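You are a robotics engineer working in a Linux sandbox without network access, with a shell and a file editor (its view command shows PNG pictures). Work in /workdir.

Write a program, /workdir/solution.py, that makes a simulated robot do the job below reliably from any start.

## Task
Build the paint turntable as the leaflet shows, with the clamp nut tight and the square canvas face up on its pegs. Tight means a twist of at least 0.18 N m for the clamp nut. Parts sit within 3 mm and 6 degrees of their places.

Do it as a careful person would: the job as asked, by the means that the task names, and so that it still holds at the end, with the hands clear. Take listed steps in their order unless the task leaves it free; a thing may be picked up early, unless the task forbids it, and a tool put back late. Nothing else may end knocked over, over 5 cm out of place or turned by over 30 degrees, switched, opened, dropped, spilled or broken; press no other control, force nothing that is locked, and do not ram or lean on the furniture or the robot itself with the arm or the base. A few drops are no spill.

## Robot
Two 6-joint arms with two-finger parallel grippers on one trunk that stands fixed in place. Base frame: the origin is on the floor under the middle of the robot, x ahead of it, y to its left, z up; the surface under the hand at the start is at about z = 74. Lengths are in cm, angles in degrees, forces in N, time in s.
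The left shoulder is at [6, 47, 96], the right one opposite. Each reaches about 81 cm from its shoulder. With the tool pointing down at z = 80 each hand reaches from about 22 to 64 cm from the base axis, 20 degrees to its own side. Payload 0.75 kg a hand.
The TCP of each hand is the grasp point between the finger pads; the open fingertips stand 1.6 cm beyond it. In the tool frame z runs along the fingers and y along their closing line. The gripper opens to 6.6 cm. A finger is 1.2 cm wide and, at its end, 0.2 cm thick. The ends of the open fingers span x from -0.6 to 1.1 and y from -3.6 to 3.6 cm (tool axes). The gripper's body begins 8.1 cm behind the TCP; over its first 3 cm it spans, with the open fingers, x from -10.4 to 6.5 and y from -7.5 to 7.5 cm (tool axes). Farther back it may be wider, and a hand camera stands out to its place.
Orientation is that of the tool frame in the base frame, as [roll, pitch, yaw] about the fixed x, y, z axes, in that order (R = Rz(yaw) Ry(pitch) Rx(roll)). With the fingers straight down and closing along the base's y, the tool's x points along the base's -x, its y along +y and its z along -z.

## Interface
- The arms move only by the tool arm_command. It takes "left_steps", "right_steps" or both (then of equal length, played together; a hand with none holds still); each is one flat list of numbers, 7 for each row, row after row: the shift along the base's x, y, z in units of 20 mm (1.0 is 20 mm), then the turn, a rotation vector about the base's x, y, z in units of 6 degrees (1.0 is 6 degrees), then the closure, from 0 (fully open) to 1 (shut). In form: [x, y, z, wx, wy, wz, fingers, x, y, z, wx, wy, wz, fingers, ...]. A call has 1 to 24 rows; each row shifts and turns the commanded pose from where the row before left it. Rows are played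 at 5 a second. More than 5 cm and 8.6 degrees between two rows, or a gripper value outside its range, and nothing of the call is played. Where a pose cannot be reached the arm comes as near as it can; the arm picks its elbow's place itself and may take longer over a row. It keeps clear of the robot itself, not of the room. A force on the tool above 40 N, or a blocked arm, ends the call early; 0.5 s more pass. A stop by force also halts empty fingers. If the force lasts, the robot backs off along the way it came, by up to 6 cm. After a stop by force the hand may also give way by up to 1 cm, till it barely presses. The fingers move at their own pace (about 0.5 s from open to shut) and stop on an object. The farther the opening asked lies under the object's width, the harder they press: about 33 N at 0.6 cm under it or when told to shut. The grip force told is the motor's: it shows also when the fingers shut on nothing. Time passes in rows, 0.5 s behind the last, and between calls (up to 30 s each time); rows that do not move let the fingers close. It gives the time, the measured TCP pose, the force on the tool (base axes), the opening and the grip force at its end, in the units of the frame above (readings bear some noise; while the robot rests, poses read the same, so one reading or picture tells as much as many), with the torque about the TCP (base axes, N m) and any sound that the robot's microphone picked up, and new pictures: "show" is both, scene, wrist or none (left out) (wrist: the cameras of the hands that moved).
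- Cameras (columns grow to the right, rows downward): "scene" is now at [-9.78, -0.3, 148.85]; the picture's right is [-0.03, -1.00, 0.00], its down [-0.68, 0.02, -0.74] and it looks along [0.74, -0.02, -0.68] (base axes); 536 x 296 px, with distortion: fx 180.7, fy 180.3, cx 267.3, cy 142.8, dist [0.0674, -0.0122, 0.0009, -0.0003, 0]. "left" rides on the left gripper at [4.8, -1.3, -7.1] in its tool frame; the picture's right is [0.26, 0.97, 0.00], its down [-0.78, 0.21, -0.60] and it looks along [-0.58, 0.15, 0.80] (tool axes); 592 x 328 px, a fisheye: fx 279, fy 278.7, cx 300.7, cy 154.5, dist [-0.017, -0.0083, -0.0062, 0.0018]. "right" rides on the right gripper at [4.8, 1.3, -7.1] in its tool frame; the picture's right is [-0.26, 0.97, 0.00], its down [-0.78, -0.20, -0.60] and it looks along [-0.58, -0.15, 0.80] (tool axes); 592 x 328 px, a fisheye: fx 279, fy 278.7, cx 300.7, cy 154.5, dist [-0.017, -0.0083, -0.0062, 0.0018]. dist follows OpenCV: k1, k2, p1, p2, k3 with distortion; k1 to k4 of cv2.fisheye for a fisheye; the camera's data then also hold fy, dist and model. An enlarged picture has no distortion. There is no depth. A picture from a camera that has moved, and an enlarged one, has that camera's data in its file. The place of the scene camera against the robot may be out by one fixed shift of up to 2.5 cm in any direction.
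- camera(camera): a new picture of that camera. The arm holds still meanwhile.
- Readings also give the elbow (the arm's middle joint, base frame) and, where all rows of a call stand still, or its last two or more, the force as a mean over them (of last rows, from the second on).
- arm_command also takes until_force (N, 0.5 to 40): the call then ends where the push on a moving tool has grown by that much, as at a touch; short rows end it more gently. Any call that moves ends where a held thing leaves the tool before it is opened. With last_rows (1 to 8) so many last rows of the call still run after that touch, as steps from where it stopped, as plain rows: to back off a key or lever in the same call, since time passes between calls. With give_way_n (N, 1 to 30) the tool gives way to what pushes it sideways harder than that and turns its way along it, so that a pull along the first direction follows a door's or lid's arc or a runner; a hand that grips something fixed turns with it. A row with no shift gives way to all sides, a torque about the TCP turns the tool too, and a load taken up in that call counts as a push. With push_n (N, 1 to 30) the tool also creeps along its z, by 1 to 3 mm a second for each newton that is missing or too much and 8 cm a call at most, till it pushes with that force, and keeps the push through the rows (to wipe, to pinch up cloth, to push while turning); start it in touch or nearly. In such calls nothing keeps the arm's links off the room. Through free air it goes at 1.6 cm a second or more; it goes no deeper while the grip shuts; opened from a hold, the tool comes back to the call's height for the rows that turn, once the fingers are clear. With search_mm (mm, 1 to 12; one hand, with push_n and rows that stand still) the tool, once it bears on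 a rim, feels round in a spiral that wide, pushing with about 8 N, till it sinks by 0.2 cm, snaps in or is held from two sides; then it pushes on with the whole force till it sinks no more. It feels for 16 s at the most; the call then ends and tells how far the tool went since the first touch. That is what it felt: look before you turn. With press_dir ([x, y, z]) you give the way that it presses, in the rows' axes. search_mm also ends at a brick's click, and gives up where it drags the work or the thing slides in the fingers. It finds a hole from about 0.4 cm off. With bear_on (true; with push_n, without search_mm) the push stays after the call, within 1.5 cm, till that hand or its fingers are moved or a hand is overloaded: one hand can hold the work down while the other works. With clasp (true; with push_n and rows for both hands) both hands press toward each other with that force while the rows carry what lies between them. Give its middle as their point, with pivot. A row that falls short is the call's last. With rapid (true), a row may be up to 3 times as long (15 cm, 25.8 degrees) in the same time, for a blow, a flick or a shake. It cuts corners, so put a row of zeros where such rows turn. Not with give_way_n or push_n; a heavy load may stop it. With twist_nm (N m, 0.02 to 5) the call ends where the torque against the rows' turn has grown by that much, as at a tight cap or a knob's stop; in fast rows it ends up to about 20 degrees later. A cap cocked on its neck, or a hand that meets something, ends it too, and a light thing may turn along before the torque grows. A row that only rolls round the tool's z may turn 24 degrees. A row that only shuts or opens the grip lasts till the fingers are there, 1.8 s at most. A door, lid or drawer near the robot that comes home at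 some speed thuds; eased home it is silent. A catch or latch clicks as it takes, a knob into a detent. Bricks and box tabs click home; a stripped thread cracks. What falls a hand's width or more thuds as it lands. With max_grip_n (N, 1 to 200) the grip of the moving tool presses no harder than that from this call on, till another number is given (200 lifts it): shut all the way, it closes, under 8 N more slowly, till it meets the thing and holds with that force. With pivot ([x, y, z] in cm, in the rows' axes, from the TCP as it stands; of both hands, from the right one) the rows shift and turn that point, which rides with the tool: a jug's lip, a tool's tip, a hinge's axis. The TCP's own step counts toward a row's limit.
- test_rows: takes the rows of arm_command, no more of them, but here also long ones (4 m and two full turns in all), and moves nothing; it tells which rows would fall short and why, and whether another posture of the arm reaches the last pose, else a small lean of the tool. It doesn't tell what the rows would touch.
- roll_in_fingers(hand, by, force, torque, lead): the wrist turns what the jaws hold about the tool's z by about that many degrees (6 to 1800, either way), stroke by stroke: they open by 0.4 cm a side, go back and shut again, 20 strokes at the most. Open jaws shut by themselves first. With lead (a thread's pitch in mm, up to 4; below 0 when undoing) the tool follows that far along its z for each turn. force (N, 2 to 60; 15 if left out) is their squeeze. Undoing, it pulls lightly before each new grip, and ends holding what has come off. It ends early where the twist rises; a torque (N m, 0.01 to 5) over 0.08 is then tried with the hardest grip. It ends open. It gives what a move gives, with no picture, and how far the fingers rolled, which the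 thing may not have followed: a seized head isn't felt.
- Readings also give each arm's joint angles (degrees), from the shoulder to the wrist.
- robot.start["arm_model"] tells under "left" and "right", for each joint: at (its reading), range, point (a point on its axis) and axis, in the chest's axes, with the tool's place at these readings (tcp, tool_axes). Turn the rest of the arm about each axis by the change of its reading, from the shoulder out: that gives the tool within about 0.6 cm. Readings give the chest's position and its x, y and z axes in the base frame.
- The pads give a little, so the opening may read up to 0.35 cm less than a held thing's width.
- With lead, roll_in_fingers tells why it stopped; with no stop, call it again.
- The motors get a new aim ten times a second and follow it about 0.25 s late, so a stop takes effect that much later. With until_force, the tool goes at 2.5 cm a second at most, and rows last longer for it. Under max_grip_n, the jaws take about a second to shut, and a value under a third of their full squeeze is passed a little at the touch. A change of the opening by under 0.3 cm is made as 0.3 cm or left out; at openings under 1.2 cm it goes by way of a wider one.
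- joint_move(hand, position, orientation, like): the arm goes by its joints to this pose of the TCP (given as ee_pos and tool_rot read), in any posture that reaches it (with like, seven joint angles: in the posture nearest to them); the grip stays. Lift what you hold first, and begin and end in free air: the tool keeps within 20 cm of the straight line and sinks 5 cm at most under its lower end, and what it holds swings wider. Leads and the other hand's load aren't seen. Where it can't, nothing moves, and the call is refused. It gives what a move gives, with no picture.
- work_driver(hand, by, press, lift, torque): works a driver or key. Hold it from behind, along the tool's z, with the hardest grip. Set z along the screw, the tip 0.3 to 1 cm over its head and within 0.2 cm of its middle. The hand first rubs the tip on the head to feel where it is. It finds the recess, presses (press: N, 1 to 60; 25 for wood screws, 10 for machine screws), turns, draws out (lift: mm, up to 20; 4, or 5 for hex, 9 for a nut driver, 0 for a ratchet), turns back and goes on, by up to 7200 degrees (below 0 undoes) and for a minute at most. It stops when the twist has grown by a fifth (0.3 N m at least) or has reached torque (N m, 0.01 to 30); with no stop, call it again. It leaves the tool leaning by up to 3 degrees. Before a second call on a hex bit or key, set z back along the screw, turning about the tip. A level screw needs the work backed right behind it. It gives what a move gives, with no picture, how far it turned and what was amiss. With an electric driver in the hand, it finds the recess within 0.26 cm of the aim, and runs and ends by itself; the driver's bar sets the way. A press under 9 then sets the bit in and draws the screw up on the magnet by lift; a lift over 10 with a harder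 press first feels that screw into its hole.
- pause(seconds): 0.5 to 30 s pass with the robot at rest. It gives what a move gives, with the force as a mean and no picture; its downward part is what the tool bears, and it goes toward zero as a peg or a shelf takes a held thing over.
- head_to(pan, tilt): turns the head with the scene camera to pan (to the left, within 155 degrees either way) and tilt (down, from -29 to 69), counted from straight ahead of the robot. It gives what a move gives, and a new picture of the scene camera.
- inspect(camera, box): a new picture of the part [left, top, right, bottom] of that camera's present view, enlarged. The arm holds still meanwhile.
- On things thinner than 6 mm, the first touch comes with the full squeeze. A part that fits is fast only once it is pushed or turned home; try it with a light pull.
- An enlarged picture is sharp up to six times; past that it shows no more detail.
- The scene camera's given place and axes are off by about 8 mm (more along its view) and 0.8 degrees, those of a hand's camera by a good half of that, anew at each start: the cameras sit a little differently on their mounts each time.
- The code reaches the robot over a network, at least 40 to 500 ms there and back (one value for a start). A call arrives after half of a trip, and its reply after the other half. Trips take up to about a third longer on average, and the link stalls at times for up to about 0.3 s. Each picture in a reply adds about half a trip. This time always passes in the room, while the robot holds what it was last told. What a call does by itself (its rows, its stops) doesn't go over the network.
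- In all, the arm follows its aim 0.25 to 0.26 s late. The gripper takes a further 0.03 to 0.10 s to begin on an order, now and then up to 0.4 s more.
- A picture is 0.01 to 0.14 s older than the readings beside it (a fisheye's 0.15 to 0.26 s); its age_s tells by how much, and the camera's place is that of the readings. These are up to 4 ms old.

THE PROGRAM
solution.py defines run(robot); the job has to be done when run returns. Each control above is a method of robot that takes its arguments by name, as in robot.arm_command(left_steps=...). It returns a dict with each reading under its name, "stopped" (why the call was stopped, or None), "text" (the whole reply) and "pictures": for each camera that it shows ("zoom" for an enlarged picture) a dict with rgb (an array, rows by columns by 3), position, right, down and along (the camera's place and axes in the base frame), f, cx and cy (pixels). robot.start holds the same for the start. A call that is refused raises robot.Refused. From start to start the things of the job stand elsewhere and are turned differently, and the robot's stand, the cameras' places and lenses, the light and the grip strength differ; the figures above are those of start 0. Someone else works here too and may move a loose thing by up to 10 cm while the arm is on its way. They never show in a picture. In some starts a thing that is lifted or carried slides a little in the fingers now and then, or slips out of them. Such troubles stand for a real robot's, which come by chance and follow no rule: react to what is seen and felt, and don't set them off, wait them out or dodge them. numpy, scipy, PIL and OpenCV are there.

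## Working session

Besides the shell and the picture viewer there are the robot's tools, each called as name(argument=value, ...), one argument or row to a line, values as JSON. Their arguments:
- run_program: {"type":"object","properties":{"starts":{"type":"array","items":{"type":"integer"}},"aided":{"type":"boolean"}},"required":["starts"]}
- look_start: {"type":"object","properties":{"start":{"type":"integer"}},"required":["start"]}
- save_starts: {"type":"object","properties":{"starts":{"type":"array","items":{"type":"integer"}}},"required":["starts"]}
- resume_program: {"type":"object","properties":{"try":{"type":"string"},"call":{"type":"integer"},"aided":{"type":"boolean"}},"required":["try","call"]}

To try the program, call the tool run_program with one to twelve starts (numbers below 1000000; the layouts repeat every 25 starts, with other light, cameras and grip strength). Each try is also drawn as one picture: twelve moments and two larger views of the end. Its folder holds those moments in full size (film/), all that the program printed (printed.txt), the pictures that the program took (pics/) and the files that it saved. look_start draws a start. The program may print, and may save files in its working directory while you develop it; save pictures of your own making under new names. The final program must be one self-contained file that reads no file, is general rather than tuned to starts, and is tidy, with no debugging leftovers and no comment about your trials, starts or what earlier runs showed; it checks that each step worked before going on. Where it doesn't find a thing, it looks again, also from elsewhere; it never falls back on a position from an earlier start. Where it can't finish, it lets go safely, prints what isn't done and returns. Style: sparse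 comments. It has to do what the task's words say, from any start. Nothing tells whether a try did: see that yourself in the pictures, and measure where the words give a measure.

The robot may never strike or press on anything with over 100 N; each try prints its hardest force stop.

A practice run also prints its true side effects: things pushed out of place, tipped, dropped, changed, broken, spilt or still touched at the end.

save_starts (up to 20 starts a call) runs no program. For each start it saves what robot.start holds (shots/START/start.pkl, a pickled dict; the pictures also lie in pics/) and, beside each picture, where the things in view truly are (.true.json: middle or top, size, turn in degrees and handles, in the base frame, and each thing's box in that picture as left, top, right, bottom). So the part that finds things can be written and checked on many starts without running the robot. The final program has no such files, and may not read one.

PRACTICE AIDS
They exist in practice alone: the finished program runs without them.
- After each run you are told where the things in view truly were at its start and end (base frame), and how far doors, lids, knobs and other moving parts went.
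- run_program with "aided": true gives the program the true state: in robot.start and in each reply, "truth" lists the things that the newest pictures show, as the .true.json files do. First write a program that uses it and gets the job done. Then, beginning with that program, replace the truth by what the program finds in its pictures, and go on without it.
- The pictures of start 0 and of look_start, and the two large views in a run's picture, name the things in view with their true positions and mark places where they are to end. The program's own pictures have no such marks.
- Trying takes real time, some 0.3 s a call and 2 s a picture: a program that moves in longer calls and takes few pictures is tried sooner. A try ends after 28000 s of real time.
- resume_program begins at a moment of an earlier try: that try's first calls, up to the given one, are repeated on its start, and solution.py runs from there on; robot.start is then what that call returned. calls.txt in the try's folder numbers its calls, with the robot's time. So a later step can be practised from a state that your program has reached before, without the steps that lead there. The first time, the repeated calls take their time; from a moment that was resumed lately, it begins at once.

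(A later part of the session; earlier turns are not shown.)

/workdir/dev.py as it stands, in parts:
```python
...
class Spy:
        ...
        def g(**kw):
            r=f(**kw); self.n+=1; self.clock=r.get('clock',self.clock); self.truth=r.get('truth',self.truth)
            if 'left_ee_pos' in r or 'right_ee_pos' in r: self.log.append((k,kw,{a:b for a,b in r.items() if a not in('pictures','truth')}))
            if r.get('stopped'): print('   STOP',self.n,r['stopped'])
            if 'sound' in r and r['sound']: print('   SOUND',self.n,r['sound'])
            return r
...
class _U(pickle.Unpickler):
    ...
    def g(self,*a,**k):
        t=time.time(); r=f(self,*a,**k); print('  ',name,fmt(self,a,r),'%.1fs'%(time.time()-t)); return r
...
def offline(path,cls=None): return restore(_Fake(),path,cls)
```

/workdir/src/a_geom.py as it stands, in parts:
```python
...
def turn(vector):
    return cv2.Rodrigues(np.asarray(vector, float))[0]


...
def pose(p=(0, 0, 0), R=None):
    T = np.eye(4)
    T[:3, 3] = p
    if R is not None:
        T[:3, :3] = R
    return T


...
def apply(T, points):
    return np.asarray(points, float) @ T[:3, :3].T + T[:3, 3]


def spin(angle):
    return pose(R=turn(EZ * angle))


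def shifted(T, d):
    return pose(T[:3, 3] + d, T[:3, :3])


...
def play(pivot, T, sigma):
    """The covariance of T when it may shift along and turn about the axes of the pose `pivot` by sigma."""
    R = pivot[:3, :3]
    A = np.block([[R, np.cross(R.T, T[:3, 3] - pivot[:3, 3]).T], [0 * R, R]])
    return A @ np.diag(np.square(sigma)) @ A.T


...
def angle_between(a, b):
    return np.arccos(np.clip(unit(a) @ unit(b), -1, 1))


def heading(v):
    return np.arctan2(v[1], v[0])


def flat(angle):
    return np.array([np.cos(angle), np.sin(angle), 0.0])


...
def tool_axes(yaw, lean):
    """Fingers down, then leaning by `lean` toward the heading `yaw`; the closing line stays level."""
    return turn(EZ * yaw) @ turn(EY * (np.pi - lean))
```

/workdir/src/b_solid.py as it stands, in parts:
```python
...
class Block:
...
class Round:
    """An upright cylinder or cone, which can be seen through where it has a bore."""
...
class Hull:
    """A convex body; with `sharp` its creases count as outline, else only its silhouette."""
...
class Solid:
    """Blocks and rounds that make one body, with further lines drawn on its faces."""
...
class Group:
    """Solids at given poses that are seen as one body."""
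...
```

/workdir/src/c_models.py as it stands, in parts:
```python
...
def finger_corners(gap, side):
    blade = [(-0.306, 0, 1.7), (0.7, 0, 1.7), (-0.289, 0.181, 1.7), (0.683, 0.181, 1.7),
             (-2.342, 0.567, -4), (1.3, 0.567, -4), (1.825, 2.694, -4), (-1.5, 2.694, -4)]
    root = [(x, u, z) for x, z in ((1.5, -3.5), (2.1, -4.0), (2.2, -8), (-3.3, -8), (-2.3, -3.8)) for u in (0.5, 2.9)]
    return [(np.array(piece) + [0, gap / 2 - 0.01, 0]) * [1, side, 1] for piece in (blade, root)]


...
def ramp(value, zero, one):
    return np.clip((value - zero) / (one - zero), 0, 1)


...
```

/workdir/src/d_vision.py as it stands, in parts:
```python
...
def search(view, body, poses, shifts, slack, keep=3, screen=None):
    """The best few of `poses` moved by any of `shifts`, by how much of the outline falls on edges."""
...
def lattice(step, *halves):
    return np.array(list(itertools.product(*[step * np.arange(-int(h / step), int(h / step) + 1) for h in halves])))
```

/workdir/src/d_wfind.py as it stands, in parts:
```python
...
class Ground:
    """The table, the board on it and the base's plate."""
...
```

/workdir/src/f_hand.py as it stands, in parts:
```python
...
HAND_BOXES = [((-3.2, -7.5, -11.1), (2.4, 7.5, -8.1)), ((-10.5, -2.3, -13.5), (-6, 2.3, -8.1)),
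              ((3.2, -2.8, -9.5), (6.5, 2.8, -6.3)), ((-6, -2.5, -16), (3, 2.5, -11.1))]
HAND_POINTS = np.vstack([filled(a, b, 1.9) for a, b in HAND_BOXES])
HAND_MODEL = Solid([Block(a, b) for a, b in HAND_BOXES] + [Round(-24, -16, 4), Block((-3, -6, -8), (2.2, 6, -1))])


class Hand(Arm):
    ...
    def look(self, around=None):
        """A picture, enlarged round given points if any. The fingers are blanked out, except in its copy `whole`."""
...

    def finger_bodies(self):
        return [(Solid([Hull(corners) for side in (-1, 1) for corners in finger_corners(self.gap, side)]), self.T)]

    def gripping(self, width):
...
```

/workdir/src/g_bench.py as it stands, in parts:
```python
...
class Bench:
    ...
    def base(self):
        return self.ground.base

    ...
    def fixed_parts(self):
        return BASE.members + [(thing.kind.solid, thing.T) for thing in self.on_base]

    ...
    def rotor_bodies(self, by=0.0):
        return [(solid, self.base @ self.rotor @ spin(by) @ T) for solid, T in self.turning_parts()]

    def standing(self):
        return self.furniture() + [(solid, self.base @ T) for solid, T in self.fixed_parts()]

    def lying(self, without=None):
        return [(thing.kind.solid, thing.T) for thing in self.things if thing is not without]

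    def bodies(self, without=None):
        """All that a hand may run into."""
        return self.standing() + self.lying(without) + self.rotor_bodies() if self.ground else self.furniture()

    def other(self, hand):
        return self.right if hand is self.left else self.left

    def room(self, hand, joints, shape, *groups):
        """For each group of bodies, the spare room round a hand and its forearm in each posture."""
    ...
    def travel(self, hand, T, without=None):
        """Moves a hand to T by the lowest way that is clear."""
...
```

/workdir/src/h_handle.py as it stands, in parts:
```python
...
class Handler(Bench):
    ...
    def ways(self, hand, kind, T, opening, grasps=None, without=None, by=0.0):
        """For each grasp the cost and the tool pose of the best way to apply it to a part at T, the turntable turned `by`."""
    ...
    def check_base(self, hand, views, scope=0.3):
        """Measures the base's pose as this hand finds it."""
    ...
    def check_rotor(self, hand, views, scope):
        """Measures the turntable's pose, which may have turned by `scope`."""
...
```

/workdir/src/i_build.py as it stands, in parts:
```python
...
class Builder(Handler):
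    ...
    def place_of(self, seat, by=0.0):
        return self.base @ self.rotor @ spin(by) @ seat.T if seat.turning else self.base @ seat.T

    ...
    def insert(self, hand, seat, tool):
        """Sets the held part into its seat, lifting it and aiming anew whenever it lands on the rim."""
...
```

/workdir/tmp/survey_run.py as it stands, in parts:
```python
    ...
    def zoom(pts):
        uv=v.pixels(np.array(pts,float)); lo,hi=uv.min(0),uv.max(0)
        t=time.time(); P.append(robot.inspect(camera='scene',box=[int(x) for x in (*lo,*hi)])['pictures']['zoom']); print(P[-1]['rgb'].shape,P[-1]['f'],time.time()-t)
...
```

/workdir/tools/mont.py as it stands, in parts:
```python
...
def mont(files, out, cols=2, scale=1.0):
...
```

```bash
cd /workdir && cat dev.py head.py solution.py; ls; ls runs | tail -20
```

```text
import glob, pickle, sys, json, os
_ns=globals()
for _f in sorted(glob.glob('/workdir/src/*.py')): exec(compile(open(_f).read(),_f,'exec'),_ns)
from tools.mont import mont
np.set_printoptions(precision=2,suppress=True,linewidth=200)
def draw(view,body,T,scale=1,screen=None,im=None,col=(0,255,0),gamma=0.7):
    if im is None:
        im=(255*(view.rgb[...,::-1]/255.)**gamma).astype(np.uint8); im=cv2.resize(np.ascontiguousarray(im),None,fx=scale,fy=scale,interpolation=cv2.INTER_CUBIC)
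    if body is None: return im
    t=Trace(view,body,T,3,screen)
    if len(t.uv):
        m=t.misses(T,1.0)[1]
        for u,k in zip(t.uv,m):
            cv2.circle(im,tuple(int(v) for v in ((u+0.5)*scale-0.5)*16),12,col if k>0.3 else (0,0,255),-1,cv2.LINE_AA,4)
    return im
def loadpic(path):
    p=json.load(open(path[:-4]+'.json')); p['rgb']=np.ascontiguousarray(cv2.imread(path)[...,::-1]); return p
def readpose(r,h): return pose(r[h+'_ee_pos'],Rotation.from_euler('xyz',r[h+'_tool_rot'],degrees=True).as_matrix())
from scipy.spatial import cKDTree
def tune(make,x0,obs,sig,rounds=4,reaches=(6,3),sx=0.3,prior=None):
    """joint fit of model parameters x and the poses; obs=[[views],T,*extra]; make(x,*extra)->body"""
    x=np.array(x0,float); x0=x.copy(); sig=np.asarray(sig,float)
    for it in range(rounds):
        A=np.diag(np.ones(len(x))/np.asarray(sx)**2); g=-A@(x-x0); sc=[]; memo={}
        def mk(k,ex):
            if (k,tuple(ex)) not in memo:
                xx=x.copy()
                if k>=0: xx[k]+=1e-4
                memo[k,tuple(ex)]=make(xx,*ex)
            return memo[k,tuple(ex)]
        def raw(b,eye): return np.vstack([p.edges(eye,b.step) for p in b.pieces]+b.marks)
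        for o in obs:
            ex=o[2:] 
            for v in o[0]:
                if hasattr(v,'ex'): v.body=mk(-1,v.ex)
            F=Fit(o[0],mk(-1,getattr(o[0][0],'ex',ex)),o[1],sig,reaches[-1:] if it else reaches,prior=prior); o[1]=F.T; sc.append(F.score)
            Js=[];Ms=[];Ws=[]
            for v in o[0]:
                ex=getattr(v,'ex',ex)
                t=Trace(v,mk(-1,ex),F.T,reaches[0])
                if not len(t.uv): continue
                miss,match=t.misses(F.T,max(0.9,reaches[0]*0.5*0.6**it)); J=t.slopes(F.T); eye=apply(inv(F.T),v.T[:3,3])
                e0=raw(mk(-1,ex),eye); K=[]; i0=cKDTree(e0[:,:3]).query(t.local)[1]
                for k in range(len(x)):
                    e1=raw(mk(k,ex),eye)
                    dd,i1=cKDTree(e1*[1,1,1,.01,.01,.01]).query(e0[i0]*[1,1,1,.01,.01,.01])
                    d=((v.pixels(apply(F.T,e1[i1,:3]))-t.uv)*t.normal).sum(1)*1e4
                    K.append(np.where(dd<2e-3,d,0))
                Js.append(np.c_[J,np.array(K).T]); Ms.append(miss); Ws.append(match)
            if not Js: continue
            J=np.vstack(Js); m=np.hstack(Ms); w=np.hstack(Ws)
            H=J.T@(J*w[:,None]); b=J.T@(w*m); H[:6,:6]+=np.diag(1/sig**2); b[:6]-=0 if prior is None else offset(F.T,prior)/sig**2
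            S=H[6:,:6]@np.linalg.inv(H[:6,:6]); A+=H[6:,6:]-S@H[:6,6:]; g+=b[6:]-S@b[:6]
        x=x+np.linalg.solve(A,g)
    print('x',np.round(x,3).tolist(),'\nsd',np.round(np.sqrt(np.diag(np.linalg.inv(A))),3).tolist(),'\nscore',np.mean(sc))
    return x

import time
class Spy:
    """counts calls; keeps the latest truth"""
    def __init__(self,robot,n=0): self._r=robot; self.n=n; self.start=robot.start; self.Refused=robot.Refused; self.clock=robot.start.get('clock',0); self.truth=robot.start.get('truth',[]); self.log=[]
    def __getattr__(self,k):
        f=getattr(self._r,k)
        def g(**kw):
            r=f(**kw); self.n+=1; self.clock=r.get('clock',self.clock); self.truth=r.get('truth',self.truth)
            if 'left_ee_pos' in r or 'right_ee_pos' in r: self.log.append((k,kw,{a:b for a,b in r.items() if a not in('pictures','truth')}))
            if r.get('stopped'): print('   STOP',self.n,r['stopped'])
            if 'sound' in r and r['sound']: print('   SOUND',self.n,r['sound'])
            return r
        return g
def _named(): return {k:v for k,v in _ns.items() if k.isupper() and isinstance(v,(Kind,Solid,Group,Seat))}
class _P(pickle.Pickler):
    def persistent_id(s,o):
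        if isinstance(o,Spy): return 'ROBOT'
        if isinstance(o,(Kind,Solid,Group,Seat)): return next((k for k,v in _named().items() if v is o),None)
class _U(pickle.Unpickler):
    def persistent_load(s,k): return s.spy if k=='ROBOT' else _ns[k]
def save(b,tag):
    b.last_view=None
    _P(open(f'state_{tag}.pkl','wb')).dump((b.robot.n,b))
    print('## checkpoint',tag,'call',b.robot.n,'clock',b.robot.clock)
def restore(robot,path,cls=None):
    u=_U(open(path,'rb')); u.spy=Spy(robot); u.spy.n,b=u.load()
    if b.robot is None:
        b.robot=u.spy
        for h in b.hands: h.robot=u.spy
        b.things=[Thing(WALL, b.base @ T) for T in RACKED_WALLS] + [Thing(CANVAS, b.base @ RACKED_CANVAS)]
    if cls:
        fresh=cls(u.spy) if 'left' in robot.start.get('pictures',{}) and 0 else None
        b.__class__=cls
    return b
def show(x): return np.round(np.asarray(x)*[1,1,1,57.3,57.3,57.3],2)
def watch(cls,name,fmt):
    f=getattr(cls,name)
    def g(self,*a,**k):
        t=time.time(); r=f(self,*a,**k); print('  ',name,fmt(self,a,r),'%.1fs'%(time.time()-t)); return r
    setattr(cls,name,g)

def truth_of(b,name):
    return [(t['centre'],t['yaw'],t['tilt']) for t in b.robot.truth if name in t['name']]
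def keep(view,tag,*bodies,scale=1):
    im=draw(view,None,None,scale)
    for s,T in bodies: draw(getattr(view,'whole',view),s,T,scale,im=im)
    cv2.imwrite(f'dbg_{tag}.jpg',im)
def keep(view,tag,*bodies,scale=1):
    w=copy.copy(getattr(view,'whole',view)); w.maps={}; w.whole=None
    im=draw(view,None,None,scale)
    for s,T in bodies: draw(w,s,T,scale,im=im)
    cv2.imwrite(f'dbg_{tag}.jpg',im); w.tone=None; w.body=None
    pickle.dump((w.__dict__,[T for s,T in bodies]),open(f'view_{tag}.pkl','wb'))
def loadview(path):
    d,Ts=pickle.load(open(path,'rb')); v=View.__new__(View); v.__dict__.update(d)
    v.tone=cv2.GaussianBlur(np.float32(255)*(v.rgb.astype(np.float32)/255)**np.float32(0.7),(0,0),0.8); v.whole=v
    return v,Ts
class _Fake:
    start={}; Refused=Exception
def offline(path,cls=None): return restore(_Fake(),path,cls)
import sys,time; sys.path.insert(0,'/workdir')
from dev import *
TRUE={'thrust bearing':'bearing','hub':'hub','yellow arm':'arm','blue arm':'arm','washer':'washer','clamp nut':'nut','peg':'peg','canvas':'square canvas','wall':'wall'}
def note(b,tag,h,seat):
    T=h.T@h.held.T; G=seat.kind.nearest(b.place_of(seat),T)
    tr=[t for t in truth_of(b,TRUE[seat.kind.name]) if np.linalg.norm(t[0]-T[:3,3])<12]
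    print(' *',b.robot.n,tag,seat.kind.name,show(offset(T,G)),'%.2f'%h.held.score,'gap',h.gap,tr)
    keep(b.last_view,f'{b.robot.n}_{tag}',(seat.kind.solid,T),(Group(b.turning_parts()),b.base@b.rotor) if seat.turning else (Group(b.fixed_parts()),b.base))
Builder.note=note
def spy(inch=True):
    watch(Handler,'check_load',lambda s,a,r:'%.2f'%r+str(show(offset(a[0].held.T,pose()))))
    watch(Handler,'check_base',lambda s,a,r:'%.2f'%r+str(show(offset(s.base,s.ground.board))))
    watch(Handler,'check_rotor',lambda s,a,r:'%.2f'%r+str(show(offset(s.rotor,pose()))))
    watch(Handler,'spot',lambda s,a,r:a[1].kind.name+' '+str(r)+' %.2f'%a[1].score+str(a[1].T[:3,3]))
    watch(Builder,'route',lambda s,a,r:'')
    if inch: watch(Arm,'inch',lambda s,a,r:str(show(s.error(a[0],a[1] if len(a)>1 else (0,0,0),-1)))+str(s.T[2,3].round(2)))
import sys; sys.path.insert(0,'/workdir')
from head import *
def run(robot):
    b=restore(robot,'/workdir/runs/046_start0/state_nutheld.pkl',Builder); spy()
    seat=NUT_SEAT; h=b.left; seat.safe=1.15
    print('left',b.insert(h,seat,b.tool))
    save(b,'nutlow')
    T0=h.T; A=pose(apply(b.base,[0,0,0]))
    for a in (15,0,-15,-30,-40):
        T=A@spin(a*DEG)@inv(A)@T0; print(a,h.strain(h.joints(T)))
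        if h.strain(h.joints(T))>1: continue
        h.go(shifted(T,-0.1*EZ),free=False); b.measure(h,seat); note(b,'turn',h,seat); print(truth_of(b,'hub'),h.reply['text'][-300:] if a==0 else '')
    b.let_go(h); b.sight_rotor(h,20*DEG); print(truth_of(b,'nut'),truth_of(b,'hub')); save(b,'nuton')
__pycache__
dev.py
head.py
kin.py
pics
runs
shots
solution.py
src
start0
tmp
tools
xl.py
028_start0
029_start0
030_start0
031_start0
032_start0
033_start0
034_start0
035_start0
036_start0
037_start0
038_start0
039_start0
040_start0
041_start0
042_start0
043_start0
044_start0
045_start0
046_start0
047_start0
```

```bash
cd /workdir && ls runs/047_start0 runs/047_start0/pics | head -60; cat runs/047_start0/printed.txt | tail -40; ls tmp | head -100; ls pics
```

```text
runs/047_start0:
calls.txt
dbg_321_hover.jpg
dbg_332_low.jpg
dbg_335_turn.jpg
dbg_338_turn.jpg
dbg_341_turn.jpg
film
film.png
pics
printed.txt
solution.py
state_nutlow.pkl
state_nuton.pkl
view_321_hover.pkl
view_332_low.pkl
view_335_turn.pkl
view_338_turn.pkl
view_341_turn.pkl

runs/047_start0/pics:
372_zoom.json
372_zoom.png
374_left.json
374_left.png
375_zoom.json
375_zoom.png
377_left.json
377_left.png
378_zoom.json
378_zoom.png
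389_left.json
389_left.png
390_zoom.json
390_zoom.png
392_left.json
392_left.png
393_zoom.json
393_zoom.png
395_left.json
395_left.png
396_zoom.json
396_zoom.png
398_left.json
398_left.png
399_zoom.json
399_zoom.png
402_left.json
402_left.png
   inch [-0.11 -0.02 -0.16 -0.19 -0.59 -0.03]85.0 4.1s
   inch [-0.04 -0.08  0.2  -0.11 -0.14 -0.8 ]84.99 4.2s
   inch [-0.06 -0.05  0.28 -0.17 -0.34 -0.49]84.99 4.2s
   inch [-0.06 -0.08  0.32 -0.3  -0.67 -0.33]84.99 3.5s
   check_load 0.85[   1.02    0.      1.84    0.34 -129.82    0.73] 0.2s
   check_base 0.71[ 0.26  0.04  0.23 -0.23 -0.36 -0.74] 0.3s
   check_rotor 0.73[ 0.03 -0.21  2.91  0.17  0.06 42.43] 0.4s
 * 332 low clamp nut [-0.19 -0.01  0.79 -0.08 -0.16 -0.  ] 0.85 gap 3.0 [([45.8, -4.0, 83.3], 28.0, 0)]
left 0.7876427721125054
## checkpoint nutlow call 332 clock 539.2
15 0.36244707989023406
   check_load 0.85[   0.98   -0.      1.86    0.37 -129.74    0.77] 0.2s
   check_base 0.57[ 0.33  0.05  0.27 -0.02 -0.33 -0.55] 0.3s
   check_rotor 0.59[ 0.02 -0.12  2.91  0.05 -0.37 57.15] 0.3s
 * 335 turn clamp nut [-0.2  -0.07  0.79  0.03 -0.01  0.  ] 0.85 gap 3.0 [([45.8, -4.0, 83.3], 43.0, 1)]
[([45.8, -4.0, 80.4], 147.0, 1)] 
0 0.0
   check_load 0.85[   1.03    0.      1.83    0.4  -129.16    0.83] 0.2s
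   check_base 0.61[ 0.28  0.02  0.24 -0.16 -0.42 -0.78] 0.3s
   check_rotor 0.72[ 0.01 -0.19  2.92  0.5   0.19 42.99] 0.4s
 * 338 turn clamp nut [-0.19 -0.01  0.78 -0.13 -0.18 -0.  ] 0.85 gap 3.0 [([45.8, -4.1, 83.3], 28.0, 0)]
[([45.8, -4.1, 80.3], 132.0, 0)] 1
right_joint angles: [3.4, -26.6, 0.0, 102.8, -2.8, 103.8, -4.0]
right_elbow: [-2.1, -47.52, 125.52]
left joints allow a turn about the tool's z of: [260.0, -80.0]
chest position: [-0.01, 0.0, 95.99]
chest axes: [[1.0, 0.0, 0.0001], [0.0, 1.0, 0.0], [-0.0001, 0.0, 1.0]]
head pan, tilt: [-0.1, 45.9]
-15 0.7552717163912545
   check_load 0.85[   1.04   -0.01    1.83    0.36 -129.5     0.73] 0.2s
   check_base 0.58[ 0.32 -0.    0.23 -0.16 -0.05 -0.57] 0.3s
   check_rotor 0.55[-0.12 -0.16  2.89  0.25 -0.31 28.82] 0.4s
 * 341 turn clamp nut [-0.2   0.04  0.79 -0.08  0.21  0.  ] 0.85 gap 3.0 [([45.8, -4.0, 83.3], 12.0, 0)]
[([45.8, -4.0, 80.3], 117.0, 0)] 
-30 1.4686526244066644
-40 1.3251140600053268
   check_base 0.66[ 0.15 -0.11  0.25  0.   -0.15 -0.39] 0.3s
   check_rotor 0.64[ 0.08 -0.05  2.84  0.11  0.08 27.36] 0.3s
[([45.8, -4.0, 83.3], 12.0, 0)] [([45.8, -4.0, 80.3], 117.0, 0)]
## checkpoint nuton call 344 clock 554.9
b4.py
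basefit.py
basefit2.py
basefit3.py
bobs.pkl
bobs2.pkl
bobs3.pkl
can.py
col.py
creep.py
det.py
dims.py
e1.txt
e2.txt
err.py
err0.pkl
err1.pkl
err2.py
err3.pkl
err4.pkl
fing.py
fing2.py
fing3.py
fing4.py
fobs.pkl
fr.py
fr2.py
g.py
gripper.pkl
id.py
id2.py
id3.py
leaf.py
leafT.pkl
m.png
m2.png
mask.py
obst.py
sid.py
sid2.py
sid3.py
st.py
st1.py
st2.py
stiff.py
survey_run.py
sv1.pkl
sv11.pkl
sv16.pkl
sv19.pkl
sv3.pkl
sv7.pkl
t0.png
t1.png
t2.png
t3.png
v1.py
washer0.png
washer1.png
zf.py
zf2.py
```

View /workdir/start0/pics/000_scene.png

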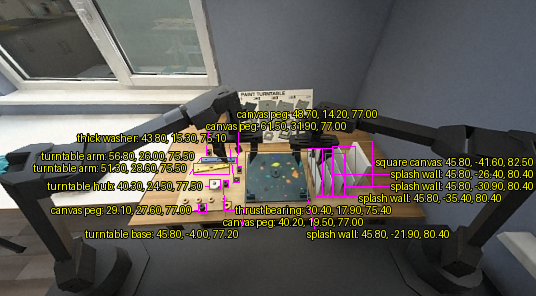

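```bash
cd /workdir && ls runs/001* runs/002* runs/001*/pics runs/002*/pics | head -50; ls runs/047_start0/film; tail -30 runs/047_start0/calls.txt | cut -c1-200
```

```text
runs/002_start0:
calls.txt
film
film.png
pics
printed.txt
solution.py

runs/002_start0/pics:
000_left.json
000_left.png
000_right.json
000_right.png
000_scene.json
000_scene.png
001_zoom.json
001_zoom.png
002_zoom.json
002_zoom.png
003_zoom.json
003_zoom.png
004_zoom.json
004_zoom.png
005_zoom.json
005_zoom.png
006_zoom.json
006_zoom.png
007_zoom.json
007_zoom.png
008_zoom.json
008_zoom.png
009_zoom.json
009_zoom.png
010_zoom.json
010_zoom.png
00_449s.png
01_449s.png
02_478s.png
03_478s.png
04_478s.png
05_504s.png
06_504s.png
07_532s.png
08_532s.png
09_532s.png
10_555s.png
11_555s.png
315 516.0 s inspect
316 520.5 s arm_command
317 520.7 s camera
318 521.0 s inspect
319 523.7 s arm_command
320 524.0 s camera
321 524.3 s inspect
322 527.0 s arm_command
323 528.5 s arm_command
324 530.0 s arm_command
325 531.6 s arm_command
326 533.1 s arm_command
327 534.6 s arm_command
328 536.2 s arm_command
329 537.7 s arm_command
330 539.2 s arm_command
331 539.4 s camera
332 539.8 s inspect
333 542.8 s arm_command
334 543.0 s camera
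335 543.4 s inspect
336 546.2 s arm_command
337 546.4 s camera
338 546.8 s inspect
339 549.8 s arm_command
340 550.0 s camera
341 550.4 s inspect
342 553.0 s arm_command
343 554.9 s arm_command
344 555.1 s camerals: cannot access 'runs/001*': No such file or directory
ls: cannot access 'runs/001*/pics': No such file or directory
```

View /workdir/runs/047_start0/film.png

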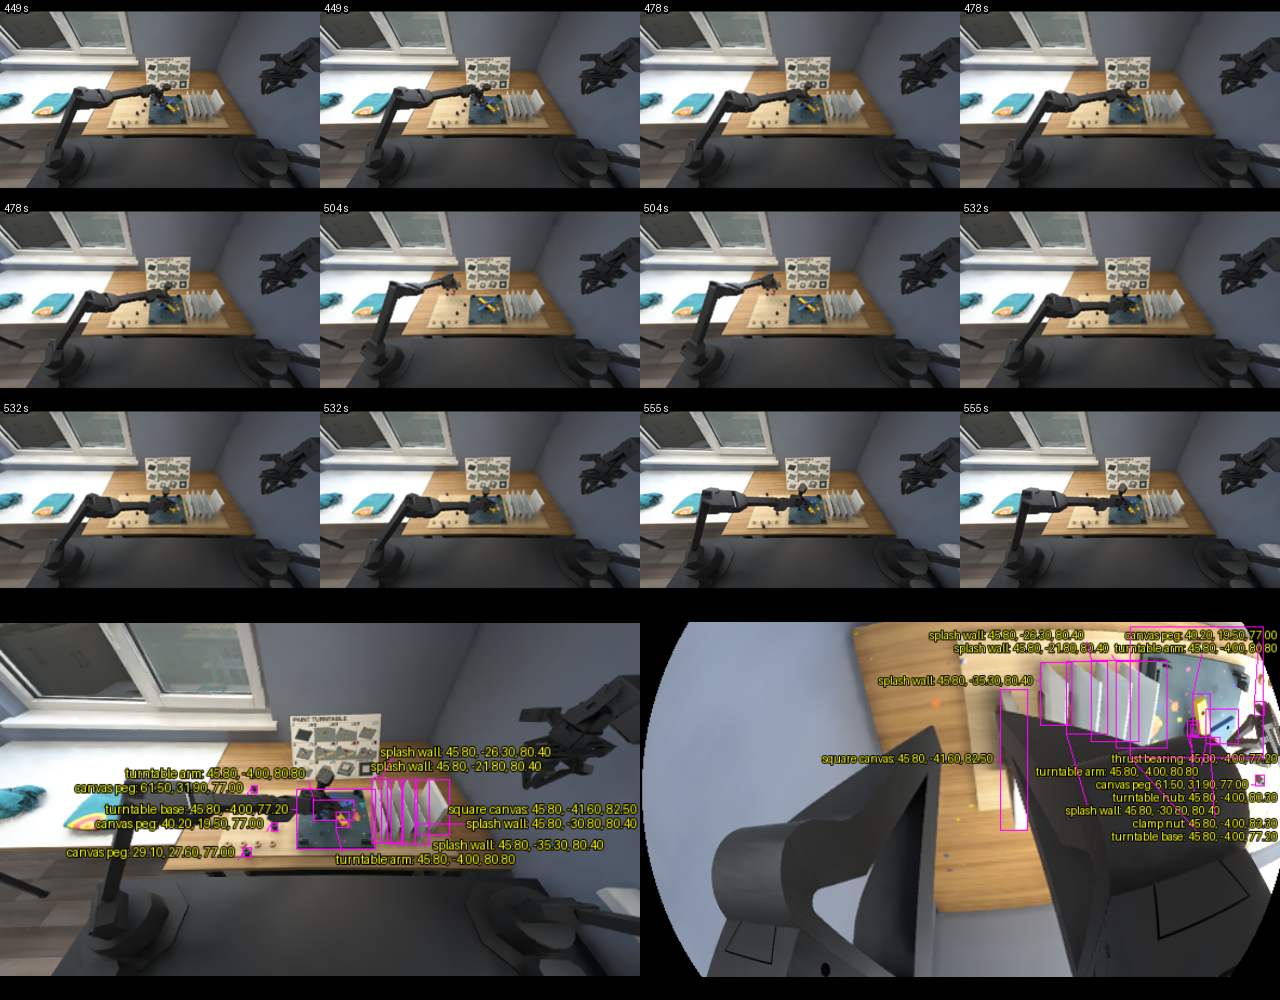

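```bash
cd /workdir && python -c "
from tools.mont import mont
import glob
f=sorted(glob.glob('runs/002_start0/pics/*zoom.png'))
print(f)
mont(f[:6],'tmp/m.png',2,1)
"
```

```text
['runs/002_start0/pics/001_zoom.png', 'runs/002_start0/pics/002_zoom.png', 'runs/002_start0/pics/003_zoom.png', 'runs/002_start0/pics/004_zoom.png', 'runs/002_start0/pics/005_zoom.png', 'runs/002_start0/pics/006_zoom.png', 'runs/002_start0/pics/007_zoom.png', 'runs/002_start0/pics/008_zoom.png', 'runs/002_start0/pics/009_zoom.png', 'runs/002_start0/pics/010_zoom.png']
```

View /workdir/tmp/m.png

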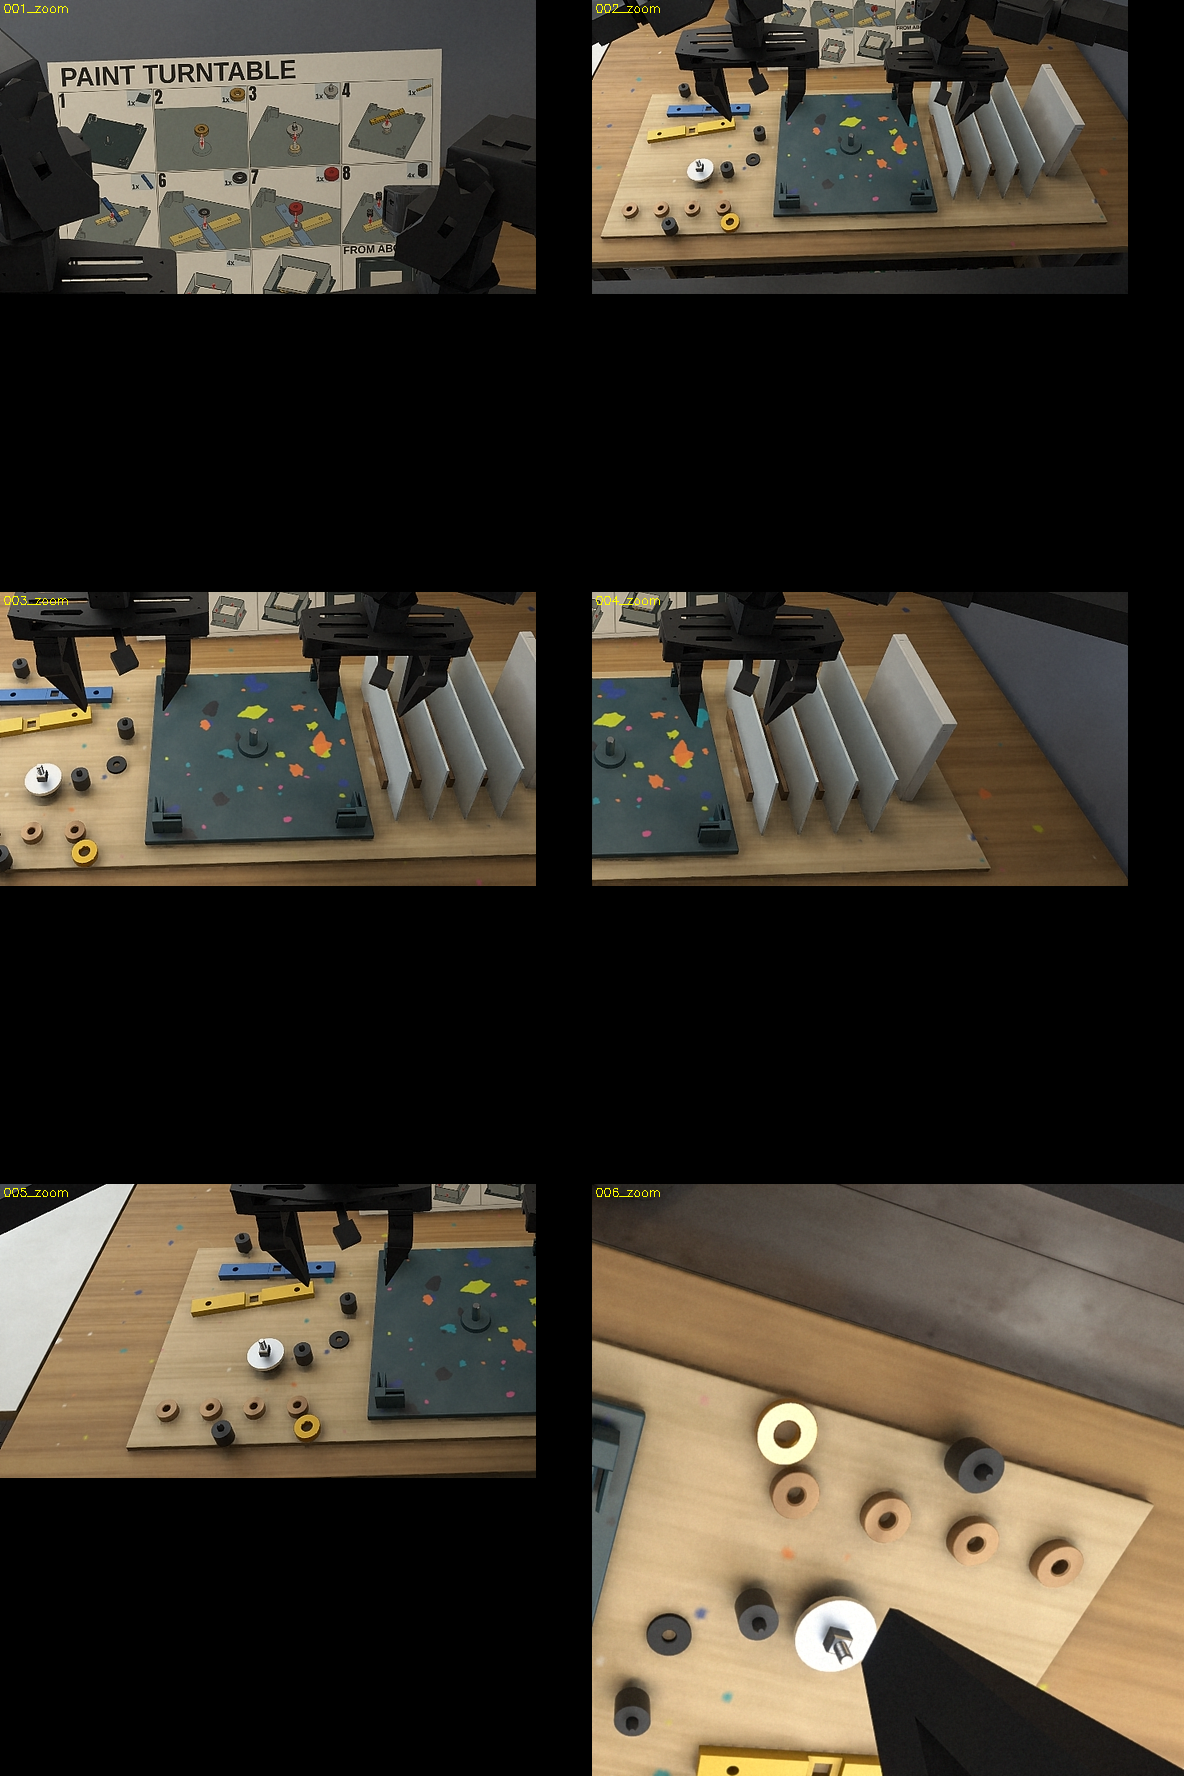

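```bash
cd /workdir
cat > src/j_nut.py <<'EOF'
QUARTER = np.pi / 2


class Fitter(Builder):

    def sight_part(self, hand, seat, highest):
        """How high a part stands over its seat, by how much it is tilted, and how well it is seen."""
        kind, place = seat.kind, self.place_of(seat)
        part = lattice(2.5, 2.5, 2.5, 0) + kind.middle if kind.long else kind.solid.bounds.corners * 1.2
        wide, near = hand.look(), hand.look(np.vstack([apply(shifted(place, EZ * z), part) for z in (-0.5, highest)]))
        screen = Group(self.fixed_parts_at() + self.rotor_bodies() + [(HAND_MODEL, self.other(hand).T)])
        self.check_base(hand, [wide])
        if self.on_rotor:
            self.check_rotor(hand, [wide, near], 20 * DEG)
        place, views = self.place_of(seat), [wide, near] if kind.long else [near]
        screen = Group(self.rotor_bodies() + [(HAND_MODEL, self.other(hand).T)])
        shifts = np.array([EZ * z for z in np.arange(-0.1, highest, 0.05)])
        starts = [place] + search(near, kind.solid, [place], shifts, int(near.f[0] / 150) + 1, 3, screen)
        sigma = play(place, place, [0.03, 0.03, 1.0, 0.05, 0.05, 0.03])
        fit = max((Fit(views, kind.solid, T, sigma, (int(near.f[0] / 100) + 4, 4), place, screen) for T in starts), key=lambda f: f.score)
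        self.last_view, self.last_T = near, fit.T
        return fit.T[2, 3] - place[2, 3], angle_between(fit.T[:3, 2], place[:3, 2]), fit.score

    def fixed_parts_at(self):
        return [(solid, self.base @ T) for solid, T in self.fixed_parts()]

    def crank_pose(self, R, angle, z=5.0):
        return pose(apply(self.base, z * EZ) + 7.4 * flat(angle) - R @ FINGERTIP, R)

    def crankings(self, holder, hand, nut):
        """Ways for one hand to hold the nut while the other pushes the arms round: cost, grip, pusher's axes, end of its arc."""
        home, shape, still = heading(hand.shoulder - self.base[:3, 3]), hand.shape(0.0), self.standing() + self.lying()
        costs, grips = self.ways(holder, NUT, nut, 1.2, NUT.grasps[-3:])
        for lean, swivel, end in itertools.product((30, 42, 54), (-20, 0, 20), (-10, 15, 40, 65, 90, 115)):
            R, end = tool_axes(home + np.pi + swivel * DEG, lean * DEG), home + end * DEG
            joints = [hand.joints(self.crank_pose(R, end - a * DEG, z)) for a in range(0, 121, 20) for z in (5.0, 8.0)]
            strain = max(hand.strain(q) for q in joints)
            if strain > 1 or self.room(hand, joints, shape, still)[0].min() < 0.5:
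                continue
            for cost, grip in zip(costs, grips):
                spare = self.room(hand, joints, shape, holder.bodies(grip, 4.4))[0].min()
                if np.isfinite(cost) and spare > 0.5:
                    yield cost + 3 * strain + lean / 60 + 3 * ramp(spare, 3.5, 0.5), grip, R, end

    def crank(self, hand, R, end):
        """One stroke of a quarter turn."""
        bare, arm = hand.shape(0.0) * [1, 1, 1, 0], heading((self.base @ self.rotor)[:3, 0])
        ahead = np.arange(40, 4, -2) * DEG
        q = hand.joints(self.crank_pose(R, end))
        lag = next((a for a in ahead if self.room(hand, [q], bare, self.rotor_bodies(end + a - arm))[0][0] < 0), 12 * DEG)
        by = (end + lag - arm - 20 * DEG) % QUARTER + 20 * DEG
        start = end + lag - by - 38 * DEG
        arc = [self.crank_pose(R, a) for a in np.linspace(start, end, int((end - start) / (16 * DEG)) + 2)]
        over = self.crank_pose(R, start, 8.2)
        if np.linalg.norm(hand.T[:3, 3] - over[:3, 3]) > 16:
            self.travel(hand, over)
        hand.go(over, over, *arc, arc[-1], self.crank_pose(R, end - 8 * DEG), self.crank_pose(R, end - 12 * DEG, 8.2),
                self.crank_pose(R, end - 60 * DEG, 8.4), step=2.6, free=False)
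        self.rotor = self.rotor @ spin(by)
        return by
EOF
python - <<'EOF'
import re
p='/workdir/src/f_hand.py'; s=open(p).read()
s=s.replace('''HAND_MODEL = Solid([Block(a, b) for a, b in HAND_BOXES] + [Round(-24, -16, 4), Block((-3, -6, -8), (2.2, 6, -1))])
''','''PALM_MODEL = Solid([Block(a, b) for a, b in HAND_BOXES] + [Round(-24, -16, 4)])
HAND_MODEL = Solid(PALM_MODEL.pieces + [Block((-3, -6, -8), (2.2, 6, -1))])
''')
s=s.replace('''    def finger_bodies(self):
        return [(Solid([Hull(corners) for side in (-1, 1) for corners in finger_corners(self.gap, side)]), self.T)]
''','''    def bodies(self, T, gap):
        return [(Solid([Hull(corners) for side in (-1, 1) for corners in finger_corners(gap, side)]), T), (PALM_MODEL, T)]

    def finger_bodies(self):
        return self.bodies(self.T, self.gap)[:1]
''')
open(p,'w').write(s)
EOF
cat > tmp/t1.py <<'EOF'
import sys; sys.path.insert(0,'/workdir')
from dev import *
b=offline('runs/047_start0/state_nuton.pkl',Fitter)
print([t.kind.name for t in b.on_rotor],[t.kind.name for t in b.on_base],[(t.kind.name,t.T[:3,3]) for t in b.things])
for bx,by in ((45.8,-4),(55.8,-4),(40.8,-4),(45.8,-14),(55.8,-14)):
    mv=pose([bx-b.base[0,3],by-b.base[1,3],0]); b.ground=Ground(mv@b.ground.board); b.leaflet=mv@b.leaflet
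    for t in b.things: t.T=mv@t.T
    nut=shifted(b.place_of(NUT_SEAT),0.0*EZ)
    t=time.time()
    for ho,h in ((b.right,b.left),(b.left,b.right)):
        o=sorted(b.crankings(ho,h,nut),key=first)
        print(bx,by,ho.name,len(o),[(round(c,2),round(np.degrees(angle_between(g[:3,2],-EZ))),round(np.degrees(heading(g[:3,2]))),round(np.degrees(angle_between(R[:,2],-EZ))),round(np.degrees(heading(R[:,2]))),round(np.degrees(e))) for c,g,R,e in o[:3]],round(time.time()-t,1))
EOF
python tmp/t1.py
```

```text
['hub', 'yellow arm', 'blue arm', 'washer'] ['thrust bearing'] [('wall', array([ 46.07, -21.49,  74.9 ])), ('wall', array([ 46.1 , -25.99,  74.9 ])), ('wall', array([ 46.12, -30.49,  74.9 ])), ('wall', array([ 46.14, -34.99,  74.9 ])), ('canvas', array([ 46.18, -42.02,  82.5 ])), ('peg', array([49.42, 14.88, 74.82])), ('peg', array([61.74, 32.72, 74.9 ])), ('peg', array([29.2 , 28.  , 74.82])), ('peg', array([40.6 , 20.24, 74.86]))]
45.8 -4 right 10 [(np.float64(5.34), 50, 88, 54, -72, 118), (np.float64(5.47), 50, 88, 30, -52, 143), (np.float64(5.88), 50, 88, 42, -72, 118)] 0.7
45.8 -4 left 0 [] 1.2
55.8 -4 right 0 [] 0.3
55.8 -4 left 0 [] 0.8
40.8 -4 right 8 [(np.float64(5.41), 50, 103, 30, -76, 164), (np.float64(5.61), 50, 103, 30, -76, 139), (np.float64(5.61), 50, 103, 30, -36, 164)] 0.6
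40.8 -4 left 0 [] 0.9
45.8 -14 right 5 [(np.float64(5.43), 50, 88, 42, -77, 188), (np.float64(6.06), 50, 88, 42, -37, 188), (np.float64(6.47), 50, 88, 42, -37, 163)] 0.3
45.8 -14 left 0 [] 0.7
55.8 -14 right 0 [] 0.1
55.8 -14 left 0 [] 0.7
```

```bash
cd /workdir && cat > tmp/t1.py <<'EOF'
import sys; sys.path.insert(0,'/workdir')
from dev import *
b=offline('runs/047_start0/state_nuton.pkl',Fitter)
for bx,by in ((45.8,-4),(55.8,-4)):
    mv=pose([bx-b.base[0,3],by-b.base[1,3],0]); b.ground=Ground(mv@b.ground.board); b.leaflet=mv@b.leaflet
    for t in b.things: t.T=mv@t.T
    nut=shifted(b.place_of(NUT_SEAT),0.0*EZ)
    holder,hand=b.right,b.left
    home, shape, still = heading(hand.shoulder - b.base[:3, 3]), hand.shape(0.0), b.standing() + b.lying()
    costs, grips = b.ways(holder, NUT, nut, 1.2, NUT.grasps[-3:])
    print(costs,[round(np.degrees(heading(g[:3,2]))) for g in grips],[holder.strain(holder.joints(g)) for g in grips],np.degrees(home))
    for lean, swivel, end in itertools.product((30, 42, 54), (-20, 0, 20), (15, 40, 65)):
        R, e = tool_axes(home + np.pi + swivel * DEG, lean * DEG), home + end * DEG
        joints = [hand.joints(b.crank_pose(R, e - a * DEG, z)) for a in range(0, 121, 20) for z in (5.0, 8.0)]
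        st=[hand.strain(q) for q in joints]
        print(lean,swivel,end,'strain %.2f'%max(st),np.degrees(joints[int(np.argmax(st))]).round(),'still %.1f'%b.room(hand, joints, shape, still)[0].min(),[round(b.room(hand, joints, shape, holder.bodies(g, 4.4))[0].min(),1) for g in grips])
EOF
python tmp/t1.py | sed 's/np.float64//g'
```

```text
[0.4  0.56 0.74] [13, 13, 88] [0.0, 0.0, 0.0] 127.92474141274951
30 -20 15 strain 0.68 [-43.  58.  48. -17.  49.  40.] still 3.9 [(-2.1), (-1.9), (0.6)]
30 -20 40 strain 0.37 [-52.  38.  87. -20.  27.  39.] still 3.9 [(-2.8), (-3.0), (0.3)]
30 -20 65 strain 0.36 [-53.  38.  87. -20.  27.  37.] still 3.9 [(-3.1), (-2.9), (0.0)]
30 0 15 strain 0.61 [-53.  36.  91.   1.  22.   1.] still 3.3 [(-2.3), (-2.0), (1.1)]
30 0 40 strain 0.61 [-53.  36.  91.   2.  22.  -0.] still 3.9 [(-2.7), (-2.5), (-0.1)]
30 0 65 strain 0.61 [-54.  36.  91.   3.  22.  -2.] still 3.9 [(-3.2), (-3.0), (-0.2)]
30 20 15 strain 0.50 [-50.  56.  53.  14.  42. -23.] still 2.9 [(-2.0), (-1.9), (-0.8)]
30 20 40 strain 0.37 [-55.  38.  87.  25.  27. -39.] still 3.9 [(-2.6), (-2.4), (0.4)]
30 20 65 strain 0.37 [-56.  38.  88.  26.  27. -40.] still 3.9 [(-3.8), (-2.8), (-0.6)]
42 -20 15 strain 0.90 [-50.  36.  98. -65.  16.  84.] still 2.0 [(-1.6), (-1.6), (1.5)]
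42 -20 40 strain 0.98 [-53.  38.  94. -58.  15.  74.] still 2.0 [(-1.8), (-1.8), (1.4)]
42 -20 65 strain 0.98 [-54.  38.  93. -55.  14.  71.] still 2.0 [(-3.1), (-2.8), (1.4)]
42 0 15 strain 1.59 [-53.  34. 101. -10.   2.  13.] still 2.1 [(-1.7), (-1.9), (1.5)]
42 0 40 strain 1.59 [-53.  34. 101.   2.   2.  -0.] still 2.1 [(-2.2), (-2.2), (1.6)]
42 0 65 strain 1.59 [-54.  34. 101.  15.   2. -13.] still 2.1 [(-3.2), (-2.8), (1.4)]
42 20 15 strain 0.98 [-53.  38.  93.  59.  14. -71.] still 2.1 [(-2.0), (-2.0), (0.7)]
42 20 40 strain 0.98 [-54.  38.  94.  62.  15. -74.] still 2.1 [(-2.0), (-2.0), (1.4)]
42 20 65 strain 0.97 [-54.  37.  95.  64.  15. -77.] still 2.1 [(-3.8), (-2.8), (1.4)]
54 -20 15 strain 0.65 [ -48.   33.  105. -111.   21.  130.] still 0.0 [(-0.7), (-0.5), (1.8)]
54 -20 40 strain 0.80 [ -52.   34.  102. -113.   18.  129.] still 0.0 [(-1.8), (-1.5), (1.7)]
54 -20 65 strain 0.95 [ -54.   38.   95. -106.   15.  120.] still 0.0 [(-1.9), (-1.9), (1.4)]
54 0 15 strain 2.00 [ -53.   35.  109. -175.   17.  178.] still 0.0 [(-1.5), (-1.2), (1.7)]
54 0 40 strain 2.12 [ -53.   35.  109. -178.   17.  180.] still 0.0 [(-1.2), (-1.4), (1.6)]
54 0 65 strain 2.12 [ -54.   35.  109.  180.   17. -178.] still 0.0 [(-2.4), (-2.4), (1.4)]
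54 20 15 strain 1.01 [ -52.   41.   88.   98.   14. -107.] still 0.0 [(-1.9), (-2.0), (1.0)]
54 20 40 strain 1.00 [ -52.   40.   90.  102.   14. -111.] still 0.0 [(-2.0), (-1.9), (1.5)]
54 20 65 strain 0.89 [ -53.   36.   98.  114.   16. -125.] still 0.0 [(-2.6), (-2.5), (1.4)]
[0.44 0.87 1.09] [43, 13, 13] [(0.05071586243916073), (0.1172754559217419), (0.12764921169903584)] 134.31793960682734
30 -20 15 strain 3.37 [-37.  76.  11. -14.  66.  33.] still 4.0 [(-1.8), (-2.7), (-1.8)]
30 -20 40 strain 3.37 [-37.  76.  11. -14.  66.  33.] still 3.9 [(-2.1), (-2.9), (-2.9)]
30 -20 65 strain 0.84 [-50.  61.  43.  -9.  47.  22.] still 4.0 [(-3.0), (-2.8), (-3.4)]
30 0 15 strain 3.37 [-40.  74.  11.  -2.  65.   7.] still 3.4 [(-2.0), (-1.8), (-2.0)]
30 0 40 strain 1.45 [-40.  66.  26.  -2.  57.   8.] still 3.9 [(-2.0), (-2.8), (-3.1)]
30 0 65 strain 0.77 [-54.  60.  45.   7.  45.  -9.] still 3.9 [(-2.7), (-2.9), (-3.6)]
30 20 15 strain 3.37 [-44.  76.  11.  11.  63. -19.] still 3.3 [(-1.8), (-2.1), (-2.3)]
30 20 40 strain 2.03 [-44.  69.  21.  11.  61. -19.] still 3.9 [(-2.3), (-2.9), (-3.1)]
30 20 65 strain 1.06 [-57.  64.  36.  20.  54. -37.] still 4.0 [(-2.8), (-3.7), (-3.0)]
42 -20 15 strain 3.37 [-36.  79.  11. -23.  54.  39.] still 2.1 [(-0.7), (-1.6), (-1.4)]
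42 -20 40 strain 0.91 [-35.  62.  46. -31.  39.  52.] still 2.1 [(-1.8), (-2.5), (-2.5)]
42 -20 65 strain 0.64 [-45.  47.  76. -39.  22.  55.] still 2.1 [(-2.1), (-3.0), (-2.8)]
42 0 15 strain 1.27 [-40.  67.  35.  -6.  36.  11.] still 2.1 [(-1.2), (-1.9), (-1.7)]
42 0 40 strain 1.11 [-47.  44.  81.   2.  12.  -0.] still 2.1 [(-1.7), (-2.4), (-2.1)]
42 0 65 strain 1.11 [-48.  44.  81.   4.  12.  -3.] still 2.1 [(-1.8), (-2.7), (-2.8)]
42 20 15 strain 1.43 [-45.  69.  30.  20.  40. -27.] still 2.1 [(-1.7), (-2.1), (-1.9)]
42 20 40 strain 0.67 [-45.  58.  53.  26.  29. -34.] still 2.1 [(-1.7), (-2.6), (-2.7)]
42 20 65 strain 0.63 [-48.  48.  74.  40.  22. -51.] still 2.1 [(-2.2), (-3.7), (-2.9)]
54 -20 15 strain 1.26 [-34.  67.  42. -50.  33.  68.] still 0.0 [(1.2), (-0.6), (-0.6)]
54 -20 40 strain 0.89 [-46.  48.  82. -93.  16. 108.] still 0.0 [(-0.7), (-1.7), (-1.7)]
54 -20 65 strain 0.97 [-48.  52.  73. -78.  15.  92.] still 0.0 [(-1.6), (-2.6), (-2.7)]
54 0 15 strain 1.85 [ -46.   44.   90. -173.    7.  176.] still 0.0 [(-0.4), (-1.3), (-0.8)]
54 0 40 strain 2.12 [ -47.   44.   91. -178.    7.  180.] still 0.0 [(-0.8), (-1.5), (-1.6)]
54 0 65 strain 1.97 [ -48.   44.   90.  178.    7. -176.] still 0.0 [(-1.8), (-2.8), (-2.9)]
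54 20 15 strain 0.97 [-46.  52.  73.  83.  15. -92.] still 0.0 [(-1.4), (-2.0), (-2.1)]
54 20 40 strain 0.97 [-47.  51.  75.  87.  15. -96.] still 0.0 [(-1.3), (-1.9), (-2.0)]
54 20 65 strain 0.95 [ -47.   50.   77.   90.   15. -100.] still 0.0 [(-1.3), (-3.6), (-2.7)]
```

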